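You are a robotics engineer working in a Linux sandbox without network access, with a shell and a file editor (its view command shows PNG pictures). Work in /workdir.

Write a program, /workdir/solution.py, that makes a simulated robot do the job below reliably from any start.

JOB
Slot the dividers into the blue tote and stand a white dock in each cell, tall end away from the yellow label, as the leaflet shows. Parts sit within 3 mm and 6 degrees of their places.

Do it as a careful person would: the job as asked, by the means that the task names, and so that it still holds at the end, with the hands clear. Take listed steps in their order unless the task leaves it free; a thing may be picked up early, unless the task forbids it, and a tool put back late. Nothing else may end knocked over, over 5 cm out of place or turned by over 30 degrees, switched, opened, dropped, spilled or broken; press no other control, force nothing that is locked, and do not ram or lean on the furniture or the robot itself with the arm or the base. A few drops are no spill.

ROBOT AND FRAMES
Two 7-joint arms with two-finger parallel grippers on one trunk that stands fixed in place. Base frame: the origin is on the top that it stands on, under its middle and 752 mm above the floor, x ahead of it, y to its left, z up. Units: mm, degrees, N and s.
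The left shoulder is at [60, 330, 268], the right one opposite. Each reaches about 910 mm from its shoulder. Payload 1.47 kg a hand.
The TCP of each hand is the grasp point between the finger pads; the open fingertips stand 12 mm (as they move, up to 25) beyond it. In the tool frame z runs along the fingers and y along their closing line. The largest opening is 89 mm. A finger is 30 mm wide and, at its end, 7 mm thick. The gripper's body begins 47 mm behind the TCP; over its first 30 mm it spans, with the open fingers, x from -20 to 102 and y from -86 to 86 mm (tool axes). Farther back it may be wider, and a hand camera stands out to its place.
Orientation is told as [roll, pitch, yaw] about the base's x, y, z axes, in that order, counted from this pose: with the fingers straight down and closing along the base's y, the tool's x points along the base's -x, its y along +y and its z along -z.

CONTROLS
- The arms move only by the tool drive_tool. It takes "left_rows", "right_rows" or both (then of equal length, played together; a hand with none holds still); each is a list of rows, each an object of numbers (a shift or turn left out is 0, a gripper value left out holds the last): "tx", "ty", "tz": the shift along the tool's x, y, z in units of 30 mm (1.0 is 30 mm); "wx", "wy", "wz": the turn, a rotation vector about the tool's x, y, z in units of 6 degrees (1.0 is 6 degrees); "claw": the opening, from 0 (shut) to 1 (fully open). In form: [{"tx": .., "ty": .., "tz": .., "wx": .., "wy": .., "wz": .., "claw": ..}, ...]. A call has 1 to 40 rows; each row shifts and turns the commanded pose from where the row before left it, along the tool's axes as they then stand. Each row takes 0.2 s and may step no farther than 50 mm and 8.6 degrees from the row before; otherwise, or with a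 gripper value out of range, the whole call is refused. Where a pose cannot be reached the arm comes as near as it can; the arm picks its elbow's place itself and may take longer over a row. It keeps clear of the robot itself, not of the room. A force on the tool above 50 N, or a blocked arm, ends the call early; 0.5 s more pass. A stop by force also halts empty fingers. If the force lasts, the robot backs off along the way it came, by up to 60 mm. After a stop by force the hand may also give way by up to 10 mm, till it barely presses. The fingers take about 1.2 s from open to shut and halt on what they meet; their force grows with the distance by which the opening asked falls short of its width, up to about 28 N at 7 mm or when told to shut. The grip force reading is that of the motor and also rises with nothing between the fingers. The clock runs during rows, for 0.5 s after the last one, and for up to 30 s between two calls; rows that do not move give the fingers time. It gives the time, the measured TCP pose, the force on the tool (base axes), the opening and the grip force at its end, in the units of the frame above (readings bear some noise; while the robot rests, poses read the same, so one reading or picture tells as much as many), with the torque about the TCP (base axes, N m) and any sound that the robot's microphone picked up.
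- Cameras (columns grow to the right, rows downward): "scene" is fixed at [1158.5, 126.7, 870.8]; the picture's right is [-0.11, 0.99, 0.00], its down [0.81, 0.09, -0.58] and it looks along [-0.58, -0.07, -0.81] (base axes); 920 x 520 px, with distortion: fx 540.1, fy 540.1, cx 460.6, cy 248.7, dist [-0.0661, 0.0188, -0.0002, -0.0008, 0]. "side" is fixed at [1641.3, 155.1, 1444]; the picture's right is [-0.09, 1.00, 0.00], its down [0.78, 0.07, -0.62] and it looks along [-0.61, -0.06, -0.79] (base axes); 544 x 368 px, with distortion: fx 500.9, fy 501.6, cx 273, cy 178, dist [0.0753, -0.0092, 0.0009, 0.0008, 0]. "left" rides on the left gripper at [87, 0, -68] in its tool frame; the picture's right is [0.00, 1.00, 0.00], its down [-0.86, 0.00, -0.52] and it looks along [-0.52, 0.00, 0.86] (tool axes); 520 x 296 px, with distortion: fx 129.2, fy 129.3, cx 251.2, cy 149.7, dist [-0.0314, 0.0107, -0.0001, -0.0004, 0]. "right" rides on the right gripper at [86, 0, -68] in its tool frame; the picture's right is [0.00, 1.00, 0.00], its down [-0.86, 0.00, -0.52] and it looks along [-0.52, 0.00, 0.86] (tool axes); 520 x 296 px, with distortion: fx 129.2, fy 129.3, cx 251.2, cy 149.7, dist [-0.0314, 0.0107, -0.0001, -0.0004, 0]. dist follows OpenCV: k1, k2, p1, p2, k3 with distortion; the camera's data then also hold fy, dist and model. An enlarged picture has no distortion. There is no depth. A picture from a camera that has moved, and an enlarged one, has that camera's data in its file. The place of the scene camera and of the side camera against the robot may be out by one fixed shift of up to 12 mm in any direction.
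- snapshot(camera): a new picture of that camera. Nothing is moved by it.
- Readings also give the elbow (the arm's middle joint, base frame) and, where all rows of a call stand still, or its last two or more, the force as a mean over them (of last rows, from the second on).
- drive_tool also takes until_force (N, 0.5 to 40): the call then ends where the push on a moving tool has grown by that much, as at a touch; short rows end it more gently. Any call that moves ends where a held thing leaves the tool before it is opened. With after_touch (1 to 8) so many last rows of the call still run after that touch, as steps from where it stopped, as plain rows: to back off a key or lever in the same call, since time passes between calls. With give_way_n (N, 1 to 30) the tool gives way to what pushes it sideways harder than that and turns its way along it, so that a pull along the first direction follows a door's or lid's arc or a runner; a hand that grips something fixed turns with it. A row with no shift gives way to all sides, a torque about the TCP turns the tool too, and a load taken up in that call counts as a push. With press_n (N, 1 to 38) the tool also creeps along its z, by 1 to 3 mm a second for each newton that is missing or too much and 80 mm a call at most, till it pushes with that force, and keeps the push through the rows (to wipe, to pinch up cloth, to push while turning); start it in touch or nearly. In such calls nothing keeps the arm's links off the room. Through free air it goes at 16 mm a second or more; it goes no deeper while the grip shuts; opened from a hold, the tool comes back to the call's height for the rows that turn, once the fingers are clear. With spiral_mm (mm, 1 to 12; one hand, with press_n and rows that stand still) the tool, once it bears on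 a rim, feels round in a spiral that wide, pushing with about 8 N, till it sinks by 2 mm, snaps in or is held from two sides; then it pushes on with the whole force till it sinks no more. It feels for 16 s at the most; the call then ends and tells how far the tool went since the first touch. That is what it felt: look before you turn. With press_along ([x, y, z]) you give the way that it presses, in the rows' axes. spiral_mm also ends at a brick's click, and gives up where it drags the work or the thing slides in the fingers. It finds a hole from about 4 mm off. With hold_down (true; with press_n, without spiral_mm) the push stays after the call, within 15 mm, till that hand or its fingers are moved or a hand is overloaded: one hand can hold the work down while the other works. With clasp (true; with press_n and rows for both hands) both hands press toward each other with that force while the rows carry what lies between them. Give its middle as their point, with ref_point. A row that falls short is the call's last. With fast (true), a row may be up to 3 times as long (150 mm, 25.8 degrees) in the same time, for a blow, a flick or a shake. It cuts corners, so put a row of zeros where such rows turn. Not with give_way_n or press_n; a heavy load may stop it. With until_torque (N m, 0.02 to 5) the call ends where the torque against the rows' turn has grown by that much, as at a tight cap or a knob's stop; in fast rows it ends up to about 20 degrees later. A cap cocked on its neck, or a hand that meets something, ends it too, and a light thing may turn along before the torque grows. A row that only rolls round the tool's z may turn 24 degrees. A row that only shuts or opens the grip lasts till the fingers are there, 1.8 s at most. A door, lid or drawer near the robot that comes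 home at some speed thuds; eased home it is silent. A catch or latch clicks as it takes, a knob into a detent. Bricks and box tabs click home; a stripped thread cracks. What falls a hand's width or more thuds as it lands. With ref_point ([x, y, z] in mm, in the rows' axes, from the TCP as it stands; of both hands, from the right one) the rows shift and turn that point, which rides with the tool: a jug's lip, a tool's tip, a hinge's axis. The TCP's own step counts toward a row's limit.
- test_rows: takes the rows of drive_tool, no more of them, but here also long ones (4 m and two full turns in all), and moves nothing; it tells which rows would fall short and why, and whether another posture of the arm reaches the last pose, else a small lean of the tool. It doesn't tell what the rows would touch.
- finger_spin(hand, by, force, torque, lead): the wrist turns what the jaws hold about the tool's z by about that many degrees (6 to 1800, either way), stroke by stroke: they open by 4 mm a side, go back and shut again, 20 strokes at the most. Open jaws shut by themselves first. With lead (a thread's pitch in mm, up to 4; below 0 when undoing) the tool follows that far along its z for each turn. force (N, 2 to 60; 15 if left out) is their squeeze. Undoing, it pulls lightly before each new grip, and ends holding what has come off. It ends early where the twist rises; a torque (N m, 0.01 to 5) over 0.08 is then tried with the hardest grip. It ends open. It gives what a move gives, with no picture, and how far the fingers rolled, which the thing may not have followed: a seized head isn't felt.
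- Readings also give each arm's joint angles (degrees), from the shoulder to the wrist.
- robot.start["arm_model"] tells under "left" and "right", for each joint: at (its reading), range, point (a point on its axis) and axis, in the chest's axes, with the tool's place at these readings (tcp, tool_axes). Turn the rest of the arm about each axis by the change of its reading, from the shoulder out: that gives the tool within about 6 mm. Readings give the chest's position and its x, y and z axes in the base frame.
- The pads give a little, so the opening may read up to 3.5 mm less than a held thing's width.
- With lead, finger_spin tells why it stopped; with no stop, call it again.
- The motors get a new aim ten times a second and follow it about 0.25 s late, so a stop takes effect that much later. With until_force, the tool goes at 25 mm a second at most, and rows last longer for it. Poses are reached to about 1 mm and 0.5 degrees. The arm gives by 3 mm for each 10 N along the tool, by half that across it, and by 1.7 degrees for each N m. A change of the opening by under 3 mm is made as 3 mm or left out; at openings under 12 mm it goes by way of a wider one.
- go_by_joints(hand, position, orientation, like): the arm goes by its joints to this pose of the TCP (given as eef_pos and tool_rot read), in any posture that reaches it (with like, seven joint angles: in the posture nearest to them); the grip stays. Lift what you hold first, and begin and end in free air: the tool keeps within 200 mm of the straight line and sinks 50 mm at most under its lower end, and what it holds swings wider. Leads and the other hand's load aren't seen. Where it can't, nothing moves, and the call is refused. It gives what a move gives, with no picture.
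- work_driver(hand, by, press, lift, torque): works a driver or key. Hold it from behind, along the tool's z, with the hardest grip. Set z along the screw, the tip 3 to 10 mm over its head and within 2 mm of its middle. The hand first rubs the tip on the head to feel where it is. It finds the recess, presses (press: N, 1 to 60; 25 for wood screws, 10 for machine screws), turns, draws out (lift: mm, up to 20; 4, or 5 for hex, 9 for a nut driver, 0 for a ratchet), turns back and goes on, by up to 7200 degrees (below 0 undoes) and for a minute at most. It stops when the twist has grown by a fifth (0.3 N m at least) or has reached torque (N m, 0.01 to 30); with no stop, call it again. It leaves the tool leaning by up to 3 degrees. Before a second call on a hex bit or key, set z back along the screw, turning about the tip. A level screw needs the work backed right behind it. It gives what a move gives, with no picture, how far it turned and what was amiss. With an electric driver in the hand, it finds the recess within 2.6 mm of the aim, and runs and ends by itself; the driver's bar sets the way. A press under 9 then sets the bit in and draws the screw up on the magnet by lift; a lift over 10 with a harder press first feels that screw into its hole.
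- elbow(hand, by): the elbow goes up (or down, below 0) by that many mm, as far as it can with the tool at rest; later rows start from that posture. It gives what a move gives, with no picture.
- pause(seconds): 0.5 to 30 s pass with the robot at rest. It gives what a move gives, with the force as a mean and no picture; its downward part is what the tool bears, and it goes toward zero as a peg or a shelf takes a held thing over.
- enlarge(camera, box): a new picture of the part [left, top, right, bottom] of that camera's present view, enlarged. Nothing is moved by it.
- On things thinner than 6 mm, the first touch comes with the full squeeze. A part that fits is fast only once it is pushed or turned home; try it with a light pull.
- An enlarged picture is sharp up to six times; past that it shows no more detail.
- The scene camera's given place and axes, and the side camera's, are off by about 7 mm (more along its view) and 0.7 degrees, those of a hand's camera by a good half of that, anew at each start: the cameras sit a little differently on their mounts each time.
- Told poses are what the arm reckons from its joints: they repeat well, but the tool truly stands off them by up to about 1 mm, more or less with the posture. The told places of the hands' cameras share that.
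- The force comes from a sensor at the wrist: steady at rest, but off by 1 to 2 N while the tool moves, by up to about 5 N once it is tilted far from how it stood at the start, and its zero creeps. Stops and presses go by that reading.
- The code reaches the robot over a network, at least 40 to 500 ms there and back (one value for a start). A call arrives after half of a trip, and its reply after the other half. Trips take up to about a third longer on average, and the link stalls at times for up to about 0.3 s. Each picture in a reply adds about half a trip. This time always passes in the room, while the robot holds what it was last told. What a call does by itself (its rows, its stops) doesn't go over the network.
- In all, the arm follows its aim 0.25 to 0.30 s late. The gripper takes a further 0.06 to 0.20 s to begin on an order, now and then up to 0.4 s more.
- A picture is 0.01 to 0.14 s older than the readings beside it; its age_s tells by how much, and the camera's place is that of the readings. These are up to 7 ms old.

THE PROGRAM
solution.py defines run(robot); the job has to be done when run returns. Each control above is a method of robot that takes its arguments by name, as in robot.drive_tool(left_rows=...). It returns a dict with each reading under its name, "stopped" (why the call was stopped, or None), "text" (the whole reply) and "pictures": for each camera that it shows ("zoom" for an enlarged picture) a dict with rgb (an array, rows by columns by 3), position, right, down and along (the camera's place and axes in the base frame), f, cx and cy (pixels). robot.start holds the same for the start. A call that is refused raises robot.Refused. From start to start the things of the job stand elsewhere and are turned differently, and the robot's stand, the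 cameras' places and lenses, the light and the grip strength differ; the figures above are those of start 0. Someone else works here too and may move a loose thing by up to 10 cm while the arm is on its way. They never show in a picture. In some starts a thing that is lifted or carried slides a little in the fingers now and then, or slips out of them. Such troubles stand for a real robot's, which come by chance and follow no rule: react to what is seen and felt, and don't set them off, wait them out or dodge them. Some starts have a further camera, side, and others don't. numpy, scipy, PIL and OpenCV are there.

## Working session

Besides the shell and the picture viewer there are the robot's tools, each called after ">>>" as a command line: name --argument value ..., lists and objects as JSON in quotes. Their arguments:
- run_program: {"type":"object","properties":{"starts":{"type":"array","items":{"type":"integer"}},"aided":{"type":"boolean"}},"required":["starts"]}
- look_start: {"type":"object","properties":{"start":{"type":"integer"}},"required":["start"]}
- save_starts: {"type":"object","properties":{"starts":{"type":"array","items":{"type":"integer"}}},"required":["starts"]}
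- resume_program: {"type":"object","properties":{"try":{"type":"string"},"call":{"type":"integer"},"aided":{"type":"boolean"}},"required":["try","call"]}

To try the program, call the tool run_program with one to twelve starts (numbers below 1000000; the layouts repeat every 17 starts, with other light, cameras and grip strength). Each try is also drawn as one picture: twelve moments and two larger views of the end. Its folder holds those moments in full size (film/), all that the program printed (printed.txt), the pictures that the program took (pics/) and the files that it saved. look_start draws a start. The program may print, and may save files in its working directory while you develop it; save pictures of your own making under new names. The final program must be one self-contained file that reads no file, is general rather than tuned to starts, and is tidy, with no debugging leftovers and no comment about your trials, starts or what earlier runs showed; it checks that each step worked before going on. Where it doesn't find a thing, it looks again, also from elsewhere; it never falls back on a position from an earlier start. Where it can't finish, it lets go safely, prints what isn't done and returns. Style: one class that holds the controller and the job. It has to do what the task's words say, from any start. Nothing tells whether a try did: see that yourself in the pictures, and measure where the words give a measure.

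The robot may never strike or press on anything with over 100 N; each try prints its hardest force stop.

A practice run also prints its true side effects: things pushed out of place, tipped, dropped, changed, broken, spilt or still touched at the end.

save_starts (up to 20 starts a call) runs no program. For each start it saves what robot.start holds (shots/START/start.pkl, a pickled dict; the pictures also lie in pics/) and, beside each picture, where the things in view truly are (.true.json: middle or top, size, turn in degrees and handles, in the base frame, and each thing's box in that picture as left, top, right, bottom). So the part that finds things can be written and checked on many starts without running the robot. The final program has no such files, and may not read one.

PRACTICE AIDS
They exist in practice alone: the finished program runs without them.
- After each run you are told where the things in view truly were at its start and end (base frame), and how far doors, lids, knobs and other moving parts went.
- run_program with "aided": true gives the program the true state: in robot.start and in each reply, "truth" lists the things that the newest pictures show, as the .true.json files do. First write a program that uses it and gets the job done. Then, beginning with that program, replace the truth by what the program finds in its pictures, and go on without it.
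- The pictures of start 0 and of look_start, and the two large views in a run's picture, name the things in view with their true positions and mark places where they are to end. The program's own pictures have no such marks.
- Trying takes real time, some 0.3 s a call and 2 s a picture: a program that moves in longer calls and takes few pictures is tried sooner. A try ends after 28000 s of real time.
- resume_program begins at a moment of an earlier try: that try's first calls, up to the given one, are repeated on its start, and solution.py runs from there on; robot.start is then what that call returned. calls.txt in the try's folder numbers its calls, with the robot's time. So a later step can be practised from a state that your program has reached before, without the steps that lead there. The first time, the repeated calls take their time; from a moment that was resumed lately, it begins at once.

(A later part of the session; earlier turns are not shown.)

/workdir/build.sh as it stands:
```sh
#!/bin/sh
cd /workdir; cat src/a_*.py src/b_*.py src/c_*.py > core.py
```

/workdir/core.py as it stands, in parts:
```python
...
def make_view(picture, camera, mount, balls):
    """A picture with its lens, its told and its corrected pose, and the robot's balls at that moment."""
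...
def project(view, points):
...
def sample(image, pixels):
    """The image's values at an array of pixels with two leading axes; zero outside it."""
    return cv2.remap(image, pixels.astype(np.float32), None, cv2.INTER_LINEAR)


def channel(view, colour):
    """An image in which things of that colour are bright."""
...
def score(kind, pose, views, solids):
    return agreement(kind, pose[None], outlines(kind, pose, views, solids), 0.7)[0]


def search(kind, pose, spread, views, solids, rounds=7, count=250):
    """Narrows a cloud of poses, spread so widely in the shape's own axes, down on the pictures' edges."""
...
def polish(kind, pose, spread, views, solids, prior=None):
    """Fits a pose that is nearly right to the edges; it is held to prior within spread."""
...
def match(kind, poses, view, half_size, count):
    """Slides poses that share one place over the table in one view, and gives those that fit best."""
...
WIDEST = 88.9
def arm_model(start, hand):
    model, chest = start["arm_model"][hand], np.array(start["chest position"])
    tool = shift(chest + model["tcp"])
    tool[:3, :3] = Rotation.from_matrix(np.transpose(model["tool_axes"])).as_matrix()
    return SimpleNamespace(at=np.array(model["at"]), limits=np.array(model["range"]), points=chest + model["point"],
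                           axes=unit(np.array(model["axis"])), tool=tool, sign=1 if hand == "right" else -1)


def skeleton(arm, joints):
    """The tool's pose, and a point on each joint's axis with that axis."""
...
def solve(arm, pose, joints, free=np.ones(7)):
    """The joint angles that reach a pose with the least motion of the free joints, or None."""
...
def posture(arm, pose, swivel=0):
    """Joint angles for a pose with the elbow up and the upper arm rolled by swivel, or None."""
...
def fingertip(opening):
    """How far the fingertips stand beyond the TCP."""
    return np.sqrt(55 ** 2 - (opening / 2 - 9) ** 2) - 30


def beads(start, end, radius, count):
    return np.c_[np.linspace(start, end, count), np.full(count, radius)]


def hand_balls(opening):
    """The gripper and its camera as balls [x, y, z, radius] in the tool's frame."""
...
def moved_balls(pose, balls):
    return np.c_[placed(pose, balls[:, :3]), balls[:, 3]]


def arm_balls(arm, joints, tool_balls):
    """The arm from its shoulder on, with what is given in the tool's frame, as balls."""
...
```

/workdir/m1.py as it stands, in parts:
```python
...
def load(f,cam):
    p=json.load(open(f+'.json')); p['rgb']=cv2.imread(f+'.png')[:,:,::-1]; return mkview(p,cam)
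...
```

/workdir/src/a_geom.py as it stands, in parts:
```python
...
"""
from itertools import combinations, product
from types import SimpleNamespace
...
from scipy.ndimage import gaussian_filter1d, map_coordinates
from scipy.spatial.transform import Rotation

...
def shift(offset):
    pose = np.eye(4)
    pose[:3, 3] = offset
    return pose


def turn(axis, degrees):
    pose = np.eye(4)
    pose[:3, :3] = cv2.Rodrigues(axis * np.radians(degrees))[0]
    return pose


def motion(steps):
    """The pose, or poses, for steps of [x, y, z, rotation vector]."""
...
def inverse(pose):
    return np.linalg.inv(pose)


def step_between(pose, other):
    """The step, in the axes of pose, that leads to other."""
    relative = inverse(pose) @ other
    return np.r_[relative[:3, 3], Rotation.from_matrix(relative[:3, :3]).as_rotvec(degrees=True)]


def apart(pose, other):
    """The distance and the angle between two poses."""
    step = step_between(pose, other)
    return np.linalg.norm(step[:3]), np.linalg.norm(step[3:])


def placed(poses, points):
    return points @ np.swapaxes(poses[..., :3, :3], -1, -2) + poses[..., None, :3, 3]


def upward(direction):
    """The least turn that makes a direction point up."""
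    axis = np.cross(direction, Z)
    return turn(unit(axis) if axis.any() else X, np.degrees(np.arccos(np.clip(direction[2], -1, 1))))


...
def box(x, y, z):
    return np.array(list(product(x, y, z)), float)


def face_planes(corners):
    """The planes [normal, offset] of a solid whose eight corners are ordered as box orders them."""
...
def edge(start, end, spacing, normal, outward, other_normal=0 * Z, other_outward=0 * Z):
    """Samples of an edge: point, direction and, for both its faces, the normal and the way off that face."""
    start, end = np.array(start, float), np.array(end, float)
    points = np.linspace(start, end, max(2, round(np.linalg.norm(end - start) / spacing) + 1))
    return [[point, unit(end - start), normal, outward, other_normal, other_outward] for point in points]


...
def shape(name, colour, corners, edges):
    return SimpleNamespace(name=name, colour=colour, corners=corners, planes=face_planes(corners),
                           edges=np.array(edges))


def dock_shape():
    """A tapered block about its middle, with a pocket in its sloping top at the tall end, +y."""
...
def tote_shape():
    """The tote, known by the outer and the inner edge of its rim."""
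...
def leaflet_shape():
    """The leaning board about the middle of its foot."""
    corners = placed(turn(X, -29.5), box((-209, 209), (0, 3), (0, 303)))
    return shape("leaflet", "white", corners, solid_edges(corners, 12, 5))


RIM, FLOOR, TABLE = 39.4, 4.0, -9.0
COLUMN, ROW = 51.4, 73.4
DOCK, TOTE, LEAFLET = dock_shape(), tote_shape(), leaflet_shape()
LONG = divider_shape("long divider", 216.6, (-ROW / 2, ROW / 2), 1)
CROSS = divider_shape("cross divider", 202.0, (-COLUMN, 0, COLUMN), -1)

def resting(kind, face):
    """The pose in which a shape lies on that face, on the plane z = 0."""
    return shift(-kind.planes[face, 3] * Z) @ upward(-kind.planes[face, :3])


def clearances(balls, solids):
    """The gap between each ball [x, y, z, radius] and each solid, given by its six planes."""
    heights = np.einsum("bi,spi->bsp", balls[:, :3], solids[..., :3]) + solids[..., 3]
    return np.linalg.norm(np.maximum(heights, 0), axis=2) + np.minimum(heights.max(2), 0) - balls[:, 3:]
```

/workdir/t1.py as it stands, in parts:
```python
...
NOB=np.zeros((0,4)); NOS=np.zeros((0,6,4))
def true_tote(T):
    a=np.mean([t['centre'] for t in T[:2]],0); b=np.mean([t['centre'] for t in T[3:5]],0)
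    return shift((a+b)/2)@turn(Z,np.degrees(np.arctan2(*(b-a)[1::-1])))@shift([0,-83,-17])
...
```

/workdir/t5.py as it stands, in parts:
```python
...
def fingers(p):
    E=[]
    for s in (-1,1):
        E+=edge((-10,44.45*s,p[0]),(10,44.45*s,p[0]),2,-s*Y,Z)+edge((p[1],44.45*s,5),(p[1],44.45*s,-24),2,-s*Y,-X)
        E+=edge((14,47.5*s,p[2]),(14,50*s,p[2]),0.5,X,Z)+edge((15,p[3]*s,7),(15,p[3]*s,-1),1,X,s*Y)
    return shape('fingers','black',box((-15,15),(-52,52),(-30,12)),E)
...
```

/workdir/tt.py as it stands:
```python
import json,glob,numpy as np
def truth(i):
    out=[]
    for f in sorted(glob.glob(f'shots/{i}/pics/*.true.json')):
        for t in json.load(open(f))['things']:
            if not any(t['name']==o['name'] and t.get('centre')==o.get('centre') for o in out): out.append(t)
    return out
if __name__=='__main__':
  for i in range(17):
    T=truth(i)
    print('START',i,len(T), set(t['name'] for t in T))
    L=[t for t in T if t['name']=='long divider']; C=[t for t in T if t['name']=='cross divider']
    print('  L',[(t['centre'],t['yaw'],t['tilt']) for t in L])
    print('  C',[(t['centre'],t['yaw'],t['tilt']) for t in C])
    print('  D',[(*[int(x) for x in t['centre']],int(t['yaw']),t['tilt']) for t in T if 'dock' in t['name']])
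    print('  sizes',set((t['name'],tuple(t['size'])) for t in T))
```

```bash
cd /workdir && python3 - <<'EOF'
s=open('src/a_geom.py').read()
s=s.replace('''RIM, FLOOR, TABLE =''','''def fingers_shape():
    """The wide open fingers in the tool's frame, by the edges that the hand's camera sees."""
    edges = []
    for side in (-1, 1):
        edges += edge((-10, 44.45 * side, 11), (10, 44.45 * side, 11), 2, -side * Y, Z)
        edges += edge((-14.4, 44.45 * side, 5), (-14.4, 44.45 * side, -24), 2, -side * Y, -X)
        edges += edge((14, 47.5 * side, 12.1), (14, 50 * side, 12.1), 0.5, X, Z)
        edges += edge((15, 52.2 * side, 7), (15, 52.2 * side, -1), 1, X, side * Y)
    return shape("fingers", "black", box((-15, 15), (-52, 52), (-30, 12)), edges)


RIM, FLOOR, TABLE =''')
s=s.replace("DOCK, TOTE, LEAFLET = dock_shape(), tote_shape(), leaflet_shape()","DOCK, TOTE, LEAFLET, FINGERS = dock_shape(), tote_shape(), leaflet_shape(), fingers_shape()")
open('src/a_geom.py','w').write(s)
EOF
./build.sh
cat > t6.py <<'EOF'
from core import *
import pickle,time,glob,sys,os
from tt import truth
from t1 import true_tote,yaw,NOB,NOS
def find_tote(views):
    turns=[shift([500,0,0])@turn(Z,a) for a in range(0,180,3)]
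    found=[]
    for v in views:
        for p in match(TOTE,np.array(turns),v,600,1):
            p=search(TOTE,p,[3,3,3,.3,.3,1.5],[v],NOS); found.append((score(TOTE,p,[v],NOS),p))
    return found
def yellowness(pose,views):
    pts=placed(pose,np.vstack([box(range(-30,31,5),[-113],range(10,31,5)),box(range(-30,31,5),range(-140,-119,5),[0])]))
    return max(np.sort(sample(channel(v,'yellow'),project(v,pts[None]))[0])[-20:].mean() for v in views)
for i in sorted((int(d) for d in os.listdir('shots')),key=lambda i:(i%17,i)):
    st=pickle.load(open(f'shots/{i}/start.pkl','rb')); T=truth(i); F=true_tote(T); t0=time.time()
    B=np.vstack([arm_balls(a,a.at,hand_balls(88.9)) for a in (arm_model(st,h) for h in ('left','right'))])
    V=[make_view(p,c,np.zeros(6),B) for c,p in st['pictures'].items() if c in('scene','side')]
    f=find_tote(V); P=max(f,key=lambda x:x[0])[1]
    y=[yellowness(P@turn(Z,a),V) for a in (0,90,180,270)]; P=P@turn(Z,90*np.argmax(y)); t1=time.time()
    sc=[]
    for v in V:
        Q=search(TOTE,F,[12,12,5,.3,.3,1],[v],NOS,9); Q=polish(TOTE,Q,[12,12,8,.5,.5,.5],[v],NOS,F); sc.append(round(score(TOTE,Q,[v],NOS),2)); v.pose=F@inverse(Q)@v.pose
    R=[search(LEAFLET,F@shift([u,205,TABLE])@turn(Z,a),[20,15,1,.5,.2,4],V,NOS,9) for u,a in product((-50,0,50,100),(-6,6))]
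    s=[score(LEAFLET,r,V,NOS) for r in R]; k=np.argmax(s)
    print(i%17,i,[round(float(x[0]),2) for x in f],np.sort(y)[2:].round(),step_between(F,P)[[0,1,2,5]].round(),np.array(sc)*100,'leaf',step_between(F,R[k])[[0,1,3,5]],'%.2f'%s[k],sum(apart(r,R[k])[0]<8 for r in R),'%.1f %.1f'%(t1-t0,time.time()-t1))
EOF
python3 t6.py
```

```text
0 0 [0.5, 0.38] [ 6. 31.] [18. 19.  0.  0.] [39. 25.] leaf [  7.5 208.9  -0.6   5.6] 0.56 5 2.6 0.5
0 17 [0.58, 0.57] [ 7. 47.] [ 19.  -4. -10.  -0.] [56. 55.] leaf [ 10.9 209.8  -0.1   3.6] 0.79 6 2.7 0.4
0 34 [0.52, 0.3] [ 7. 55.] [-0. -0. -5. -1.] [48. 24.] leaf [  7.2 207.4  -0.8   5.6] 0.72 4 2.4 0.5
0 102 [0.55, 0.36] [ 6. 43.] [-7. 10.  4.  0.] [54. 24.] leaf [  6.4 208.5   0.4   5.2] 0.80 6 2.5 0.5
1 1 [0.43, 0.41] [ 5. 55.] [ 8. 29.  5. -1.] [52. 39.] leaf [ 20.2 214.7  -0.2   5.5] 0.49 3 2.5 0.5
1 18 [0.54, 0.45] [11. 66.] [-6. -7.  2.  0.] [46. 30.] leaf [ 25.5 208.8  -0.6   5. ] 0.82 6 2.4 0.4
1 103 [0.63, 0.39] [-4. 74.] [-3.  2.  4.  0.] [59. 28.] leaf [ 24.7 210.8   0.    5. ] 0.83 6 2.5 0.5
2 2 [0.57, 0.33] [ 2. 64.] [-1. -3.  9. -0.] [54. 22.] leaf [-14.7 209.8  -0.3   0.5] 0.82 5 2.4 0.4
2 104 [0.64, 0.49] [-0. 63.] [11.  7.  5. -0.] [57. 50.] leaf [-11.6 207.6  -0.5  -0.3] 0.82 6 2.4 0.5
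3 3 [0.6, 0.39] [ 2. 74.] [-6.  4.  5. -0.] [50. 25.] leaf [  5.7 202.   -1.2   1.8] 0.74 6 2.4 0.5
3 20 [0.44, 0.36] [ 7. 33.] [-1. 10.  1.  0.] [56. 31.] leaf [  6.2 199.4  -1.2   2.1] 0.77 6 2.5 0.4
3 37 [0.55, 0.36] [ 6. 60.] [-13.  10.   3.  -1.] [51. 24.] leaf [  4.9 201.7  -0.3   1.9] 0.77 5 2.4 0.5
3 105 [0.54, 0.31] [ 9. 51.] [-5. -6. -8.  0.] [43. 24.] leaf [ 11.1 197.9   0.    1.6] 0.80 6 2.4 0.4
4 4 [0.57, 0.45] [-5. 74.] [ 8. 11. -0. -0.] [55. 43.] leaf [ 56.4 210.5  -0.4  -4.7] 0.79 7 2.4 0.5
4 106 [0.57, 0.44] [ 8. 62.] [2. 1. 6. 0.] [56. 42.] leaf [ 58.2 211.8   0.5  -4.8] 0.68 4 2.4 0.5
5 5 [0.57, 0.37] [ 0. 49.] [ 0.  3.  3. -0.] [51. 30.] leaf [-50.1 215.1  -0.6  -6.4] 0.76 4 2.4 0.5
6 6 [0.6, 0.38] [ 5. 57.] [10.  4.  1. -0.] [58. 26.] leaf [ 36.8 193.8  -0.3  -0.9] 0.84 7 2.5 0.5
7 7 [0.59, 0.38] [ 8. 67.] [-12.   1.   9.   0.] [52. 27.] leaf [ 37.2 194.5  -0.    3.3] 0.81 7 2.6 0.5
8 8 [0.59, 0.44] [ 7. 44.] [-9. -9. -3.  1.] [39. 40.] leaf [ 54.7 216.5  -0.  -10.2] 0.60 6 2.6 0.5
8 25 [0.5, 0.34] [ 5. 63.] [-14.  12.  -2.  -0.] [42. 24.] leaf [ 42.8 216.4  -0.7  -8.3] 0.69 5 2.6 0.5
8 42 [0.55, 0.38] [10. 69.] [-8. 10.  0. -0.] [42. 30.] leaf [ 42.1 217.7  -1.   -8.2] 0.69 7 2.7 0.5
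8 59 [0.47, 0.51] [ 8. 69.] [-11.  22.   2.  -1.] [42. 52.] leaf [ 46.7 218.2  -0.6  -8.5] 0.65 6 2.6 0.5
8 76 [0.57, 0.35] [ 2. 71.] [-16.  -2.   1.   0.] [56. 24.] leaf [ 46.8 210.7  -0.3  -8.5] 0.74 7 2.7 0.5
9 9 [0.43, 0.42] [ 8. 37.] [-3.  6.  1.  0.] [46. 37.] leaf [-19.2 208.3  -0.7   3.4] 0.64 5 2.8 0.5
9 26 [0.45, 0.44] [ 8. 55.] [ 8. -1. -8. -1.] [29. 41.] leaf [-21.9 206.6   1.4   3.6] 0.58 4 2.5 0.4
9 43 [0.57, 0.39] [ 3. 45.] [ 8. 22. -3.  0.] [57. 35.] leaf [-33.3 206.1  -0.6   4.9] 0.54 4 2.5 0.4
10 10 [0.61, 0.42] [ 1. 57.] [-12.  13.   1.   0.] [60. 39.] leaf [ 62.2 209.2  -0.4   7.5] 0.70 5 2.6 0.5
11 11 [0.57, 0.38] [ 5. 64.] [-2. -5. -3. -1.] [54. 34.] leaf [ 67.  211.6  -0.8  -3. ] 0.64 5 2.6 0.5
12 12 [0.51, 0.56] [ 3. 64.] [0. 1. 5. 0.] [50. 52.] leaf [ 60.4 189.4   0.9   1.4] 0.57 6 2.5 0.5
13 13 [0.6, 0.38] [ 0. 52.] [ -0. -10.  -7.   0.] [55. 30.] leaf [  9.1 206.7  -0.6   1.2] 0.77 7 2.4 0.5
14 14 [0.59, 0.42] [ 1. 65.] [ 0.  2.  1. -0.] [44. 40.] leaf [ 12.1 216.9  -1.    6.6] 0.76 5 2.5 0.5
15 15 [0.58, 0.41] [ 3. 54.] [-9. 18. -1. -1.] [44. 35.] leaf [ -8.7 200.5  -0.9  -1.4] 0.74 6 2.5 0.5
15 100 [0.52, 0.4] [ 6. 35.] [4. 6. 9. 1.] [56. 29.] leaf [  2.7 194.9  -0.2  -1.9] 0.72 5 2.7 0.4
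16 16 [0.46, 0.37] [ 3. 44.] [-25.  15. -15.   1.] [45. 26.] leaf [ -0.3 198.2  -0.4   2.8] 0.80 6 2.7 0.5
16 33 [0.52, 0.45] [-0. 65.] [ 3.  4. -7. -0.] [39. 47.] leaf [  6.8 193.   -0.1   2. ] 0.80 5 2.6 0.5
16 50 [0.5, 0.48] [ 5. 32.] [11.  1.  4.  0.] [44. 46.] leaf [  8.6 203.1  -1.4   0.8] 0.66 5 2.6 0.5
16 101 [0.56, 0.48] [ 6. 69.] [ 14.   8. -13.   0.] [46. 46.] leaf [ 11.5 200.5  -0.8   1.9] 0.74 8 2.5 0.5
```

```bash
cd /workdir && cat > src/d_grasps.py <<'EOF'
# ---------------------------------------------------------------- grasps

def grasp(cost, tips, along, closing, width, spare, draw=0):
    """A way to hold a thing, in its frame: where the fingertips are, how they point and how they close.

    The jaws come down on it opened by spare more than its width, and draw back by draw as they shut.
    """
    tool = shift(tips - fingertip(width) * along)
    tool[:3, :3] = np.c_[np.cross(closing, along), closing, along]
    return SimpleNamespace(cost=cost, start=tool @ shift(draw * Z), held=tool, width=width, opening=width + spare,
                           draw=draw)


def seating_grasps(kind, pose):
    """The grasps with which a thing can be put into its place, leaving room for the fingers there."""
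    grasps = []
    if kind is DOCK:
        for side, lean, spare in product((1, -1), (0, 15, -15, 30, -30), (24, 12)):
            tips = 5 * Y + (11 + 12 * abs(np.sin(np.radians(lean)))) * Z
            grasps.append(grasp(abs(lean) / 4 - spare / 12, tips, -turn(X, lean)[:3, 2], side * X, 35, spare))
        return grasps
    offsets = (12, 62, -62) if kind is LONG else (COLUMN / 2, -COLUMN / 2, 1.5 * COLUMN, -1.5 * COLUMN)
    slope = np.degrees(np.arctan2(pose[2, 2], abs(pose[2, 1])))
    for side, (rank, offset) in product((1, -1), enumerate(offsets)):
        grasps += [grasp(10 * rank - spare / 10, Z - side * offset * X, -Z, side * Y, 2.4, spare) for spare in (20, 12)]
        if -15 < slope < 40:
            scoop = grasp(10 * rank + 20, Z - side * offset * X, -Z, side * Y, 2.4, 60 - 0.9 * slope, 9)
            raised = turn(X, np.sign(pose[2, 1]) * (slope - 45))
            scoop.start = shift(-17 * Z) @ raised @ shift(17 * Z) @ scoop.start
            grasps.append(scoop)
    return grasps


def moving_grasps(kind, pose):
    """Further grasps, which serve only to bring a thing to where it can be taken properly."""
    if kind is not DOCK:
        return [grasp(abs(offset) / 15 - depth / 2 - spare / 8, offset * X + depth * face * Y, face * Y, side * Z, 34, spare)
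                for face, side, offset, depth, spare in
                product((1, -1), (1, -1), (0, 25, -25, 50, -50, 75, -75), (9, 5, 1.2), (16, 7))]
    grasps = []
    for (closing, width), side, lean, depth in product(((X, 37), (Y, 61)), (1, -1), range(0, 360, 15), (4, -6, -12)):
        along = -turn(closing, lean)[:3, 2]
        cost = 12 * (1 + along @ pose[2, :3]) - depth / 2 + width / 12
        grasps.append(grasp(cost, 4 * pose[2, :3] + depth * along, along, side * closing, width, 26))
    return grasps


EOF
cat > src/e_job.py <<'EOF'
# ---------------------------------------------------------------- the controller and the job

HANDS = ("left", "right")
STOCK = ((LONG, 3), (CROSS, 2), (DOCK, 12))
HOVER, AMPLE_ROOM, SEEN = 60, 8, 0.35
NO_SOLIDS, NO_BALLS = np.zeros((0, 6, 4)), np.zeros((0, 4))


def lowest(kind, pose):
    return placed(pose, kind.corners)[:, 2].min()


def solid(kind, pose):
    return kind.planes @ inverse(pose)


def twins(kind, pose):
    """The poses in which a thing looks just as it does in this one."""
    return [pose] if kind is DOCK else [pose, pose @ turn(Z, 180)]


class TotePacker:
    """Sees, plans and moves. A step that fails raises RuntimeError, and the job goes on from a fresh look."""

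    def __init__(self, robot):
        self.robot = robot
        self.readings = dict(robot.start)
        self.arms = {hand: arm_model(robot.start, hand) for hand in HANDS}
        self.mounts = {camera: np.zeros(6) for camera in robot.start["pictures"]}
        self.lenses = {camera: make_view(picture, camera, np.zeros(6), NO_BALLS)
                       for camera, picture in robot.start["pictures"].items()}
        self.on_tool = {hand: inverse(self.tool(hand)) @ self.lenses[hand].told for hand in HANDS}
        self.fixed_cameras = [camera for camera in self.lenses if camera not in HANDS]
        self.rests = {hand: posture(arm, shift(arm.points[0] + [240, 0, 250]) @ turn(Z, 35 * arm.sign) @ FINGERS_DOWN)
                      for hand, arm in self.arms.items()}
        self.trunk = np.vstack([beads(0 * Z, 900 * Z, 45, 19)] +
                               [beads(arm.points[0] - 260 * Z, arm.points[0] - 140 * Z, 58, 4)
                                for arm in self.arms.values()])
        self.tote, self.leaflet, self.ground = None, NO_SOLIDS, NO_SOLIDS
        self.places, self.things, self.free_spots, self.failed_grips = [], [], [], []
        self.load = None

    # -------- readings and plain moves

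    def call(self, control, **arguments):
        reply = getattr(self.robot, control)(**arguments)
        self.readings.update(reply)
        return reply

    def tool(self, hand):
        pose = shift(self.readings[hand + "_eef_pos"])
        pose[:3, :3] = Rotation.from_euler("xyz", self.readings[hand + "_tool_rot"], degrees=True).as_matrix()
        return pose @ FINGERS_DOWN

    def joints(self, hand):
        return np.array(self.readings[hand + "_joint angles"])

    def opening(self, hand):
        return float(np.clip(self.readings[hand + "_opening"], 0, WIDEST))

    def set_jaws(self, hand, opening):
        self.call("drive_tool", **{hand + "_rows": [{"claw": min(float(opening) / WIDEST, 1.0)}, {}]})

    def glide(self, hand, goal, pace=15, opening=None, **options):
        """Moves the tool in a straight line, by pace mm a row, and tells whether nothing stopped it."""
        step = step_between(self.tool(hand), goal)
        count = int(min(39, max(np.linalg.norm(step[:3]) / pace, np.linalg.norm(step[3:]) / 6))) + 1
        rows = []
        for index in range(count):
            way = step[:3] @ motion(step * index / count)[:3, :3]
            rows.append(dict(zip(("tx", "ty", "tz", "wx", "wy", "wz"), (np.r_[way / 30, step[3:] / 6] / count).tolist())))
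            if opening is not None:
                rows[-1]["claw"] = float(np.interp(index + 1, (0, count), (self.opening(hand), opening)) / WIDEST)
        return not self.call("drive_tool", **{hand + "_rows": rows}, **options)["stopped"]

    # -------- keeping clear

    def solids(self, *without):
        """All that stands on the table, but for the leaflet and the things named."""
        things = [thing for thing in self.things if not any(thing is other for other in without)]
        return np.vstack([self.ground] + [solid(thing.kind, thing.pose)[None] for thing in things])

    def body(self, hands):
        return np.vstack([self.trunk] + [arm_balls(self.arms[hand], self.joints(hand), hand_balls(self.opening(hand)))
                                         for hand in hands])

    def room(self, hand, postures, tool_balls, solids):
        """The least clearance over some postures; that from the leaflet and the robot counts a third."""
        rest, least = self.body(set(HANDS) - {hand}), AMPLE_ROOM
        for joints in postures:
            balls = arm_balls(self.arms[hand], joints, tool_balls)
            wide = np.hstack([cdist(balls[:, :3], rest[:, :3]) - balls[:, 3:] - rest[:, 3],
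                              clearances(balls, self.leaflet)])
            least = min(least, wide.min() / 3, clearances(balls, solids).min(initial=least) + 2)
        return least

    def route(self, hand, goal):
        """Postures that lead to the goal, drawn up toward the rest posture as far as the way needs it."""
        start, balls, solids = self.joints(hand), hand_balls(self.opening(hand)), self.solids()
        if self.load:
            thing = self.load.thing
            outer = np.c_[thing.kind.edges[::3, 0], np.zeros(len(thing.kind.edges[::3]))]
            balls, solids = np.vstack([balls, moved_balls(inverse(self.load.grip), outer)]), self.solids(thing)
        needed = self.room(hand, [start, goal], balls, solids) - 0.7
        for shares in sorted(product((0, 0.08, 0.2, 0.5, 1), repeat=2), key=sum):
            stops = [start]
            for end, share in zip((start, goal, goal), shares + (0,)):
                stop = end + share * (self.rests[hand] - end) * [0, 1, 1, 1, 1, 1, 0]
                count = int(np.ceil(np.abs((stop - stops[-1]) * [1, 1, 1, 1, 1, 1, 0.3]).max() / 60))
                stops += list(np.linspace(stops[-1], stop, count + 1)[1:])
            if all(self.room(hand, np.linspace(a, b, 16), balls, solids) > needed for a, b in zip(stops, stops[1:])):
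                return stops[1:]
        raise RuntimeError(f"the {hand} arm has no free way")

    def travel(self, hand, goal):
        """Takes an arm through free air to a posture."""
        for joints in self.route(hand, goal):
            pose = skeleton(self.arms[hand], joints)[0]
            angles = Rotation.from_matrix((pose @ FINGERS_DOWN)[:3, :3]).as_euler("xyz", degrees=True)
            try:
                self.call("go_by_joints", hand=hand, position=pose[:3, 3].tolist(), orientation=angles.tolist(),
                          like=joints.tolist())
            except self.robot.Refused:
                self.glide(hand, pose)
            self.check_load()
            if max(apart(self.tool(hand), pose)) > 6:
                raise RuntimeError(f"the {hand} arm fell short of its goal")

    def park(self, hand):
        if np.abs(self.joints(hand) - self.rests[hand]).max() > 15:
            self.travel(hand, self.rests[hand])

    def reach(self, hand, goal):
        """Takes an arm to a posture, once the other one is out of its way."""
        self.park(HANDS[hand == "left"])
        self.travel(hand, goal)

    # -------- seeing

    def view(self, camera, points=None):
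        """A new picture; given points, it is enlarged as far as it still shows them."""
        if points is None:
            picture = self.call("snapshot", camera=camera)["pictures"][camera]
        else:
            lens = self.lenses[camera]
            told = self.tool(camera) @ self.on_tool[camera] if camera in HANDS else lens.told
            lens.pose = told @ motion(self.mounts[camera])
            size = np.array(lens.rgb.shape[1::-1])
            pixels = np.clip(project(lens, points), 0, size)
            half = size / 2 * np.clip(((np.ptp(pixels, axis=0) + 24) / size).max(), 1 / 6, 0.9)
            middle = np.clip((pixels.min(0) + pixels.max(0)) / 2, half, size - half)
            part = np.r_[middle - half, middle + half].astype(int).tolist()
            picture = self.call("enlarge", camera=camera, box=part)["pictures"]["zoom"]
        return make_view(picture, camera, self.mounts[camera], self.body(HANDS))

    def anchor(self, view, kind, pose, spread):
        """Corrects a view's pose by a shape whose pose is known, and tells whether it shows that shape."""
        found = search(kind, pose, np.multiply(spread, 1.5), [view], self.solids())
        found = polish(kind, found, spread, [view], self.solids(), pose)
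        shown = score(kind, found, [view], self.solids()) > SEEN
        if shown:
            view.pose = pose @ inverse(found) @ view.pose
        return shown

    def calibrate(self, camera, kind, pose, spread):
        """Finds how a camera sits on its mount."""
        view = self.view(camera, placed(pose, kind.corners))
        shown = self.anchor(view, kind, pose, spread)
        self.mounts[camera] = step_between(view.told, view.pose)
        return shown

    def calibrate_hand(self, hand):
        return self.calibrate(hand, FINGERS, self.tool(hand), [3, 3, 3, 0.25, 0.25, 0.25])

    def go_look(self, point, distance, heading):
        """Brings the nearer hand's camera over a point, looking about that way, and gives that hand."""
        ways = sorted(product((0, 20, -20, 40, -40), range(-180, 180, 30), (0, 80)),
                      key=lambda way: 3 * abs(way[0]) + abs(way[1]) + way[2])
        for hand in sorted(HANDS, key=lambda hand: np.linalg.norm(self.arms[hand].points[0] - point)):
            for lean, yaw, back in ways:
                aim = shift(point) @ turn(Z, heading + yaw) @ turn(Y, lean) @ FINGERS_DOWN
                joints = posture(self.arms[hand], aim @ shift([-40, 0, -distance - back]))
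                if joints is not None and self.room(hand, [joints], hand_balls(WIDEST), self.solids()) >= AMPLE_ROOM:
                    self.reach(hand, joints)
                    self.set_jaws(hand, WIDEST)
                    return hand
        raise RuntimeError("no camera can be brought to where it is needed")

    def heading(self):
        return np.degrees(np.arctan2(self.tote[1, 0], self.tote[0, 0]))

    def find_tote(self, view):
        """Finds the tote and its label in a wide view, and measures it from close by."""
        turns = np.array([shift(500 * X) @ turn(Z, yaw) for yaw in range(0, 180, 3)])
        labels = np.vstack([box(range(-30, 31, 5), [-113], range(10, 31, 5)),
                            box(range(-30, 31, 5), range(-140, -119, 5), [0])])
        for pose in match(TOTE, turns, view, 600, 2):
            pose = search(TOTE, pose, [3, 3, 3, 0.3, 0.3, 1.5], [view], NO_SOLIDS)
            sides = np.array([pose @ turn(Z, yaw) for yaw in range(0, 360, 90)])
            yellow = np.sort(sample(channel(view, "yellow"), project(view, placed(sides, labels))))[:, -20:].mean(1)
            if yellow.max() > 20:
                self.tote = sides[yellow.argmax()]
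                return True
        return False

    def measure_tote(self):
        views = []
        for heading in (90, -90):
            hand = self.go_look(self.tote[:3, 3], 140, self.heading() + heading)
            self.calibrate_hand(hand)
            views.append(self.view(hand, placed(self.tote, 1.15 * TOTE.corners)))
        pose = search(TOTE, self.tote, [16, 16, 10, 0.3, 0.3, 1.5], views, NO_SOLIDS, 10)
        pose[:3, :3] = (upward(pose[:3, 2]) @ pose)[:3, :3]
        self.tote = polish(TOTE, pose, [3, 3, 3, 0, 0, 1], views, NO_SOLIDS)
        return score(TOTE, self.tote, views, NO_SOLIDS) > SEEN

    def find_leaflet(self, views):
        """Finds the board behind the tote, which the arms have to clear together with its stand."""
        guesses = [self.tote @ shift([x, y, TABLE]) @ turn(Z, yaw)
                   for x, y, yaw in product(range(-100, 101, 50), (185, 225), (-6, 6))]
        poses = [search(LEAFLET, guess, [20, 15, 1, 0.3, 0.2, 4], views, NO_SOLIDS, 9) for guess in guesses]
        scores = [score(LEAFLET, pose, views, NO_SOLIDS) for pose in poses]
        if max(scores) > SEEN:
            self.leaflet = np.array([LEAFLET.planes, face_planes(LEAFLET_STAND)]) @ inverse(poses[np.argmax(scores)])
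        return max(scores) > SEEN

    def find_workplace(self):
        """Clears the view, calibrates the cameras and finds the tote and the leaflet."""
        for hand in HANDS:
            self.glide(hand, shift(max(0, 380 - self.tool(hand)[2, 3]) * Z) @ self.tool(hand))
            self.park(hand)
            self.calibrate_hand(hand)
        views = [self.view(camera) for camera in self.fixed_cameras + list(HANDS)]
        if not any(self.find_tote(view) and self.find_leaflet(views) and self.measure_tote() for view in views):
            raise RuntimeError("the tote and its leaflet were not found")
        for view in views[:-2]:
            self.calibrate(view.camera, TOTE, self.tote, [14, 14, 10, 0.5, 0.5, 0.5])
            view.pose = view.told @ motion(self.mounts[view.camera])
        self.find_leaflet(views)
        self.ground = np.array([face_planes(corners) for corners in GROUND]) @ inverse(self.tote)
        self.places = [SimpleNamespace(kind=kind, pose=self.tote @ pose) for kind, pose in PLACES]

EOF
python3 - <<'EOF'
s=open('/workdir/src/a_geom.py').read()
s=s.replace('from scipy.spatial.transform','from scipy.spatial.distance import cdist\nfrom scipy.spatial.transform')
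s=s.replace('''

def resting(''','''LEAFLET_STAND = box((-209, 209), (90, 200), (0, 150))
GROUND = [box((-2000, 2000), (-2000, 2000), (-60, TABLE)), box((-358, 358), (-140, 155), (-60, 0)),
          box((-105, 105), (-112, 112), (-60, FLOOR))]
GROUND += [box((101.6 * side, 105.1 * side), (-112.3, 112.3), (0, RIM)) for side in (-1, 1)]
GROUND += [box((-105.1, 105.1), (108.9 * side, 112.3 * side), (0, RIM)) for side in (-1, 1)]
PLACES = [(LONG, shift([column * COLUMN, 0, FLOOR + 17]) @ turn(Z, 90)) for column in (1, 0, -1)]
PLACES += [(CROSS, shift([0, row * ROW, FLOOR + 17])) for row in (0.5, -0.5)]
PLACES += [(DOCK, shift([column * COLUMN, row * ROW, FLOOR + 23.5]))
           for row, column in product((1, 0, -1), (-1.5, -0.5, 0.5, 1.5))]


def resting(''')
open('/workdir/src/a_geom.py','w').write(s)
EOF
ls v | head -80
```

```text
a.png
b.png
m0.png
m12.png
m4.png
m8.png
s.png
```

```bash
cd /workdir && cat > src/f_job.py <<'EOF'
    # -------- keeping track of the parts

    def missing(self, kind):
        return sum(place.kind is kind for place in self.places) - sum(thing.kind is kind for thing in self.things)

    def forget(self, thing):
        self.things = [other for other in self.things if other is not thing]

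    def fit(self, kind, pose, spread, views, *without):
        """The part that the views show near a pose, with a score that tells how plainly."""
        solids = self.solids(*without)
        pose = polish(kind, search(kind, pose, spread, views, solids), spread, views, solids, pose)
        return SimpleNamespace(kind=kind, pose=pose, score=score(kind, pose, views, solids))

    def adopt(self, found):
        """Adds the plainest of the parts found, as far as such parts are missing and have room there."""
        for thing in sorted(found, key=lambda thing: -thing.score):
            core = np.c_[placed(thing.pose, 0.6 * thing.kind.corners), np.full(8, 3)]
            taken = (clearances(core, self.solids()[len(self.ground):]) < 0).any(1).mean() > 0.3
            if thing.score > SEEN and self.missing(thing.kind) and not taken:
                self.things.append(thing)

    def survey(self, point, fallen=False):
        """Looks at the parts round a point from several sides; with fallen, also for parts in any attitude."""
        frame = shift([*point[:2], self.tote[2, 3]]) @ turn(Z, self.heading())
        region, views = placed(frame, box((-130, 130), (-190, 190), (20,))), []
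        for heading in (0, 90, 180, -90) if fallen else (0, 180):
            views.append(self.view(self.go_look(frame[:3, 3], 220, self.heading() + heading), region))
        views += [self.view(camera, region) for camera in self.fixed_cameras]
        for thing in self.things:
            if np.linalg.norm(thing.pose[:2, 3] - point[:2]) < 200:
                if self.fit(thing.kind, thing.pose, np.full(6, 1.5), views, thing).score < 0.8 * SEEN:
                    self.forget(thing)
        found = []
        for kind, view in product(filter(self.missing, (LONG, CROSS, DOCK)), views[:2]):
            for pose in match(kind, frame @ attitudes(kind, fallen), view, 220, 8):
                found += [self.fit(kind, guess, [4, 4, 3, 5, 3, 3], views) for guess in lookalikes(kind, pose)]
        self.adopt(found)

    def find_parts(self, hints=()):
        """Looks round until every part is accounted for, first at the hints."""
        near = list(placed(self.tote, box((-250, 250), (10,), (0,))))
        far = list(placed(self.tote, box((0, -330, 330), (-110, 130), (0,))))
        for point, fallen in [*product(hints, (False, True)), *product(near + far, (False,)),
                              *product(far + near, (True,))]:
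            if any(map(self.missing, (LONG, CROSS, DOCK))):
                self.survey(point, fallen)

    def seated(self, thing):
        return any(fills(thing, place) for place in self.places)

    def open_places(self):
        return [place for place in self.places if not any(fills(thing, place) for thing in self.things)]

    # -------- planning

    def approach(self, hand, thing, pose, opening):
        """The cost of bringing the tool to a pose, with the postures behind it and above it; or None."""
        arm, balls, solids = self.arms[hand], hand_balls(min(opening, WIDEST)), self.solids(thing)
        if (pose[2, 2] > -0.45 or np.linalg.norm(pose[:3, 3] - 247 * pose[:3, 2] - arm.points[0]) > 725
                or clearances(moved_balls(pose, balls), solids).min() < -2):
            return None
        best = None
        for swivel in (0, -30, 30):
            postures = [posture(arm, pose, swivel)]
            if postures[0] is not None:
                postures += [solve(arm, stop, postures[0]) for stop in
                             (pose @ shift(-20 * Z), pose @ shift(-HOVER * Z), shift(HOVER * Z) @ pose)]
            room = 0 if any(joints is None for joints in postures) else self.room(hand, postures, balls, solids)
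            cost = abs(swivel) / 60 + (AMPLE_ROOM - room) ** 2 / 5
            if room > 0 and (best is None or cost < best.cost):
                best = SimpleNamespace(cost=cost, behind=postures[2], above=postures[3])
        return best

    def plan(self, thing, grasps, targets):
        """The cheapest way to carry a thing to one of the target poses, or None."""
        best = None
        for hold, hand in product(sorted(grasps, key=lambda hold: hold.cost), HANDS):
            if best and best.cost <= hold.cost:
                break
            start = thing.pose @ hold.start
            failures = sum(max(apart(start, failed)) < 8 for failed in self.failed_grips)
            taking = self.approach(hand, thing, start, hold.opening)
            for target in targets if taking else ():
                leaving = self.approach(hand, thing, target @ hold.held, release_opening(hold.width))
                if leaving:
                    swing = np.abs(taking.above - leaving.above).max() + np.abs(taking.above - self.joints(hand))[1]
                    cost = hold.cost + taking.cost + leaving.cost + swing / 200 + 8 * failures
                    if best is None or cost < best.cost:
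                        best = SimpleNamespace(cost=cost, thing=thing, hand=hand, hold=hold, target=target,
                                               taking=taking, leaving=leaving)
        return best

    def plan_aside(self, thing):
        """A way to put a thing where, and as, it can be taken for seating."""
        if thing.kind is DOCK:
            spots = [spot for spot in self.free_spots if
                     all(np.linalg.norm(other.pose[:3, 3] - spot) > 70 for other in self.things)]
            targets = [shift(spot) @ turn(Z, self.heading() + yaw) for spot in spots for yaw in range(0, 360, 90)]
        else:
            targets = [self.tote @ shift([0, y, RIM + 1.2]) @ turn(Z, yaw) @ turn(X, roll)
                       for y, yaw, roll in product((-60, 0), (0, 180), (90, -90))]
        goal = next(place for place in self.open_places() if place.kind is thing.kind)
        origin, useful = thing.pose, []
        for thing.pose in sorted(targets, key=lambda target: apart(origin, target)[0]):
            if len(useful) < 8 and self.plan_seating(thing, goal, 2 if thing.kind is DOCK else None):
                useful.append(thing.pose)
        thing.pose = origin
        return self.plan(thing, moving_grasps(thing.kind, origin), useful)

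    def plan_seating(self, thing, place, choice=None):
        grasps = sorted(seating_grasps(thing.kind, thing.pose), key=lambda hold: hold.cost)[:choice]
        return self.plan(thing, grasps, twins(thing.kind, place.pose))

    def plan_next(self, place):
        """The next carry toward filling a place. What lies in the tote goes first, then what is nearest."""
        def urgency(thing):
            inside = np.abs(step_between(self.tote, thing.pose)[:2]).max() < 125
            return not inside, min(np.linalg.norm(thing.pose[:3, 3] - arm.points[0]) for arm in self.arms.values())

        loose = sorted((thing for thing in self.things if thing.kind is place.kind and not self.seated(thing)),
                       key=urgency)
        for _, group in groupby(loose, key=lambda thing: urgency(thing)[0]):
            group = list(group)
            for plan in chain((self.plan_seating(thing, place) for thing in group), map(self.plan_aside, group)):
                if plan:
                    return plan
        raise RuntimeError(f"no {place.kind.name} can be taken")

    # -------- carrying

    def check_load(self):
        """Raises if what was held is no longer between the fingers."""
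        if self.load and ("left the tool" in str(self.readings["stopped"])
                          or self.opening(self.load.hand) < 0.55 * self.load.hold.width):
            thing, self.load = self.load.thing, None
            self.forget(thing)
            raise RuntimeError(f"a {thing.kind.name} slipped out")

    def pick(self, plan):
        hand, thing, hold = plan.hand, plan.thing, plan.hold
        self.reach(hand, plan.taking.behind)
        self.set_jaws(hand, hold.opening + 30)
        views = [self.view(hand, placed(thing.pose, 1.3 * thing.kind.corners))]
        seen = max((self.fit(thing.kind, pose, [3, 3, 0.7, 1, 0.7, 2], views, thing)
                    for pose in (lookalikes(DOCK, thing.pose) if thing.kind is DOCK else [thing.pose])),
                   key=lambda seen: seen.score)
        if seen.score < SEEN:
            self.forget(thing)
            raise RuntimeError(f"a {thing.kind.name} is not where it was")
        turned, thing.pose = apart(thing.pose, seen.pose)[1] > 15, seen.pose
        if turned:
            raise RuntimeError(f"a {thing.kind.name} stands another way round than it seemed to")
        start = thing.pose @ hold.start
        self.set_jaws(hand, hold.opening)
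        self.glide(hand, start @ shift(-(HOVER - 15) * Z))
        self.glide(hand, start, pace=4, until_force=6)
        if apart(self.tool(hand), start)[0] < 4:
            if hold.draw:
                self.glide(hand, start @ shift(-hold.draw * Z), pace=0.8, opening=12)
            self.set_jaws(hand, 0)
        if abs(self.opening(hand) - hold.width) > 0.8 + 0.2 * hold.width:
            self.failed_grips.append(start)
            self.forget(thing)
            self.let_go(hand, hold.opening)
            raise RuntimeError(f"a {thing.kind.name} could not be gripped")
        plan.grip, self.load = hold.held, plan
        self.glide(hand, shift(HOVER * Z) @ self.tool(hand), pace=5, until_force=15)
        self.check_load()

    def tote_views(self, hand, kind, pose):
        """Close views of a part at the tote, each set right by the tote's rim."""
        points = np.vstack([placed(pose, kind.corners), placed(self.tote, TOTE.corners[1::2])])
        views = [self.view(camera, points) for camera in [hand] + self.fixed_cameras]
        for view in views:
            self.anchor(view, TOTE, self.tote, [1, 1, 1, 0.3, 0.3, 0.3])
        close = self.view(hand, placed(pose, 1.2 * kind.corners))
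        close.pose = views[0].pose
        return [close] + views[1:]

    def line_up(self, goal):
        """Moves the load to a pose in free air, by where the pictures show it to be in the fingers."""
        load = self.load
        for _ in range(3):
            self.glide(load.hand, goal @ load.grip, pace=8)
            self.check_load()
            load.thing.pose = self.tool(load.hand) @ inverse(load.grip)
            views = self.tote_views(load.hand, load.thing.kind, load.thing.pose)
            seen = self.fit(load.thing.kind, load.thing.pose, slide_spread(load.grip), views, load.thing)
            if seen.score > 0.6 * SEEN:
                load.grip = inverse(seen.pose) @ self.tool(load.hand)
            if corner_gap(seen.kind, seen.pose, goal) < 1.2:
                break
        self.glide(load.hand, goal @ load.grip)

    def lower(self, target):
        """Lowers the load on to a target pose, and tells whether it came down there."""
        load = self.load
        rise = 8 + max(0, self.tote[2, 3] + RIM - lowest(load.thing.kind, target))
        self.line_up(shift(rise * Z) @ target)
        self.glide(load.hand, shift(-1.5 * Z) @ target @ load.grip, pace=3, until_force=5)
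        short = self.tool(load.hand)[2, 3] - (target @ load.grip)[2, 3]
        if short > 8:
            self.check_load()
            self.glide(load.hand, shift((rise - short) * Z) @ self.tool(load.hand), pace=5)
        return short <= 8

    def let_go(self, hand, opening):
        self.load = None
        self.set_jaws(hand, opening)
        self.glide(hand, self.tool(hand) @ shift(-HOVER * Z), pace=10)

    def put(self, plan):
        """Sets the load down at its target, or else where it came from, and sees how it stands."""
        hand, thing, origin, target = plan.hand, plan.thing, plan.thing.pose, plan.target
        self.travel(hand, plan.leaving.above)
        if not any(self.lower(target) for _ in range(3)):
            target = origin
            self.glide(hand, skeleton(self.arms[hand], plan.leaving.above)[0])
            self.travel(hand, plan.taking.above)
            self.lower(origin)
        self.let_go(hand, release_opening(self.opening(hand)))
        thing.pose = target
        seen = self.fit(thing.kind, target, [2, 2, 1, 1, 1, 2], self.tote_views(hand, thing.kind, target), thing)
        thing.pose = seen.pose
        if seen.score < SEEN or corner_gap(thing.kind, seen.pose, target) > 8:
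            self.forget(thing)
            raise RuntimeError(f"a {thing.kind.name} did not stay as it was put")
        if thing.kind is DOCK and origin[2, 2] > 0.998 and abs(lowest(DOCK, origin) - self.tote[2, 3]) < 2.5:
            self.free_spots.append(origin[:3, 3])

    # -------- the job

    def free_hands(self):
        """Sets down what is still held, and lifts the hands off the work."""
        if self.load:
            hand, thing = self.load.hand, self.load.thing
            self.glide(hand, shift(-self.tool(hand)[2, 3] * Z) @ self.tool(hand), pace=4, until_force=4)
            self.let_go(hand, release_opening(self.opening(hand)))
            self.forget(thing)
        for hand in HANDS:
            if self.tool(hand)[2, 3] < 110:
                self.glide(hand, shift((120 - self.tool(hand)[2, 3]) * Z) @ self.tool(hand))

    def pack(self):
        hints, setbacks = [], 0
        for _ in range(90):
            try:
                if not self.places:
                    self.find_workplace()
                self.find_parts(hints)
                if not self.open_places():
                    return
                plan = self.plan_next(self.open_places()[0])
                self.pick(plan)
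                self.put(plan)
                hints, setbacks = [], 0
            except (RuntimeError, self.robot.Refused) as setback:
                print(f"Setback: {setback}.")
                hints = [min((self.tool(hand)[:3, 3] for hand in HANDS), key=lambda point: point[2])]
                self.free_hands()
                setbacks += 1
                if setbacks > 7:
                    return

    def run(self):
        self.pack()
        for hand in HANDS:
            with suppress(RuntimeError, self.robot.Refused):
                self.park(hand)
        undone = [place.kind.name for place in self.open_places()] if self.places else ["everything"]
        print("Not in place: " + ", ".join(undone) + "." if undone else "The tote is packed.")


def run(robot):
    TotePacker(robot).run()
EOF
python3 - <<'EOF'
s=open('/workdir/src/e_job.py').read()
s=s.replace('STOCK = ((LONG, 3), (CROSS, 2), (DOCK, 12))\n','').replace('HOVER, AMPLE_ROOM, SEEN = 60,','HOVER, AMPLE_ROOM, SEEN = 68,')
s=s.replace('''

class TotePacker''','''

def lookalikes(kind, pose):
    """The poses that are easily taken for this one."""
    return [pose, pose @ turn(Z if kind is DOCK else X, 180)]


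def attitudes(kind, fallen):
    """The ways in which a part may stand on the mat or, if it has fallen, lie about."""
    if not fallen:
        yaws = range(0, 360, 6) if kind is DOCK else range(0, 180, 2)
        return np.array([shift(-lowest(kind, np.eye(4)) * Z) @ turn(Z, yaw) for yaw in yaws])
    if kind is DOCK:
        turns = Rotation.random(2500, random_state=0).as_rotvec(degrees=True)
        return shift(40 * Z) @ motion(np.c_[0 * turns, turns])
    return np.array([shift(25 * Z) @ turn(Z, yaw) @ turn(X, roll) for yaw in range(0, 180, 2) for roll in range(0, 180, 20)])


def corner_gap(kind, pose, other):
    return np.linalg.norm(placed(pose, kind.corners) - placed(other, kind.corners), axis=1).max()


def fills(thing, place):
    return thing.kind is place.kind and any(np.less(apart(pose, place.pose), (2.8, 4.5)).all()
                                            for pose in twins(thing.kind, thing.pose))


def release_opening(width):
    return max(width + 7, 14)


def slide_spread(grip):
    """How far a held thing may be off: little along the jaws' closing line, and more where it can slide."""
    closing = np.abs(grip[:3, 1])
    return np.r_[3 - 2 * closing, 0.7 + 1.8 * closing]


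class TotePacker''')
open('/workdir/src/e_job.py','w').write(s)
s=open('/workdir/src/a_geom.py').read()
s=s.replace('from itertools import combinations, product','from contextlib import suppress\nfrom itertools import chain, combinations, groupby, product')
open('/workdir/src/a_geom.py','w').write(s)
EOF
cat > dev.py <<'EOF'


# ================= DEV ONLY
import sys, pickle, time, traceback
np.set_printoptions(precision=1, suppress=True, linewidth=200)
def slim(v):
    d = dict(vars(v)); d['cache'] = {}; d['rgb'] = cv2.imencode('.png', v.rgb.astype(np.uint8))[1]; return d
class Dev(TotePacker):
    def __init__(s, robot):
        s.rec = []; s.n = 0; s.t0 = time.time(); s.depth = 0; s.vs = {}
        super().__init__(robot)
    def loc(s, p): return step_between(s.tote, p) if s.tote is not None else step_between(np.eye(4), p)
    def call(s, control, **a):
        s.n += 1
        try: r = super().call(control, **a)
        except s.robot.Refused as e:
            print('REFUSED', s.n, control, e); raise
        if r.get('stopped'): print('  stop', s.n, control, r['stopped'][:60], *[np.array(s.readings[h + '_wrist_force']) for h in HANDS if h + '_rows' in a])
        if control == 'go_by_joints':
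            d = s.joints(a['hand']) - a['like']
            if np.abs(d).max() > 8: print('  like off', s.n, np.array(a['like']), d)
        return r
    def err(s, kind, pose):
        T = [t for t in s.readings.get('truth') or [] if kind.name in t['name']]
        if not T: return ''
        t = min(T, key=lambda t: np.linalg.norm(t['centre'] - pose[:3, 3]))
        y = np.degrees(np.arctan2(pose[1, 0], pose[0, 0])); m = 360 if kind is DOCK else 180
        return 'ERR %s yaw %.1f tilt %.0f/%s' % ((pose[:3, 3] - t['centre']) @ s.tote[:3, :3], (y - t['yaw'] + m / 2) % m - m / 2, np.degrees(np.arccos(np.clip(pose[2, 2], -1, 1))), t['tilt'])
    def keep(s, views):
        for v in views:
            if not hasattr(v, 'id'): v.id = len(s.vs); s.vs[v.id] = slim(v)
        return [v.id for v in views]
    def fit(s, kind, pose, spread, views, *without):
        r = super().fit(kind, pose, spread, views, *without); who = [f.name for f in traceback.extract_stack() if f.name in ('pick', 'put', 'line_up', 'survey', 'inspect')][-1]
        s.rec.append(dict(who=who, n=s.n, kind=kind.name, pose=pose, spread=spread, views=s.keep(views), solids=s.solids(*without).astype(np.float32), out=r.pose, score=r.score, truth=s.readings.get('truth'), tote=s.tote))
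        if who != 'survey': print('  fit', len(s.rec) - 1, who, kind.name, '%.2f' % r.score, 'moved', step_between(pose, r.pose), s.err(kind, r.pose))
        return r
    def anchor(s, view, kind, pose, spread):
        p = view.pose; r = super().anchor(view, kind, pose, spread)
        if not r or view.camera in HANDS or spread[0] > 2: print('    anchor', view.camera, kind.name, r, step_between(pose, view.pose @ inverse(p) @ pose), '%.2f' % score(kind, pose, [view], s.solids()), s.keep([view]))
        return r
    def adopt(s, found):
        n = len(s.things); super().adopt(found)
        for t in s.things[n:]: print('  adopt', t.kind.name, '%.2f' % t.score, s.loc(t.pose), s.err(t.kind, t.pose))
        rest = sorted((f for f in found if all(np.linalg.norm(f.pose[:3, 3] - t.pose[:3, 3]) > 20 for t in s.things)), key=lambda f: -f.score)
        for f in rest[:2]: print('  other', f.kind.name, '%.2f' % f.score, s.loc(f.pose))
    def forget(s, t): print('  forget', t.kind.name, s.loc(t.pose)); super().forget(t)
    def survey(s, point, *a, **k): print('SURVEY', s.n, s.loc(shift(point))[:3], a, 'real %.0f' % (time.time() - s.t0)); return super().survey(point, *a, **k)
    def find_workplace(s):
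        super().find_workplace(); print('TOTE', step_between(np.eye(4), s.tote), 'leaflet', s.leaflet[0, :3] @ s.tote, s.mounts)
    def pick(s, p):
        print('PICK', s.n, p.thing.kind.name, p.hand, 'cost %.1f %.1f %.1f' % (p.hold.cost, p.taking.cost, p.leaving.cost), s.loc(p.thing.pose), '->', s.loc(p.target)[[0, 1, 2, 5]], 'lean %.0f' % np.degrees(np.arccos(-(p.thing.pose @ p.hold.start)[2, 2] * .999999)), 'w', p.hold.width, 't', s.readings['t'], 'real %.0f' % (time.time() - s.t0))
        super().pick(p); print('  opening', s.opening(p.hand))
    def lower(s, target):
        l = s.load; r = super().lower(target); print('  lower', r, (s.tool(l.hand) - target @ l.grip)[:3, 3] @ s.tote[:3, :3], 'opening', s.opening(l.hand), np.array(s.readings[l.hand + '_wrist_force'])); return r
def run(robot):
    sys.stdout = open('log.txt', 'w', buffering=1); d = Dev(robot)
    try: d.run()
    except Exception: traceback.print_exc(file=sys.stdout)
    print('END calls', d.n, 't', d.readings['t'], 'real %.0f' % (time.time() - d.t0))
    pickle.dump((d.rec, d.vs), open('log.pkl', 'wb')); sys.stdout.close(); sys.stdout = sys.__stdout__
EOF
cat > build.sh <<'EOF'
#!/bin/sh
# build.sh [extra files...] : core.py = all parts; solution.py = core + extras (dev.py for logging)
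cd /workdir; cat src/*.py > core.py; cat core.py "$@" > solution.py; python3 -c "import solution"
EOF
./build.sh dev.py
```

```text
(no output)
```

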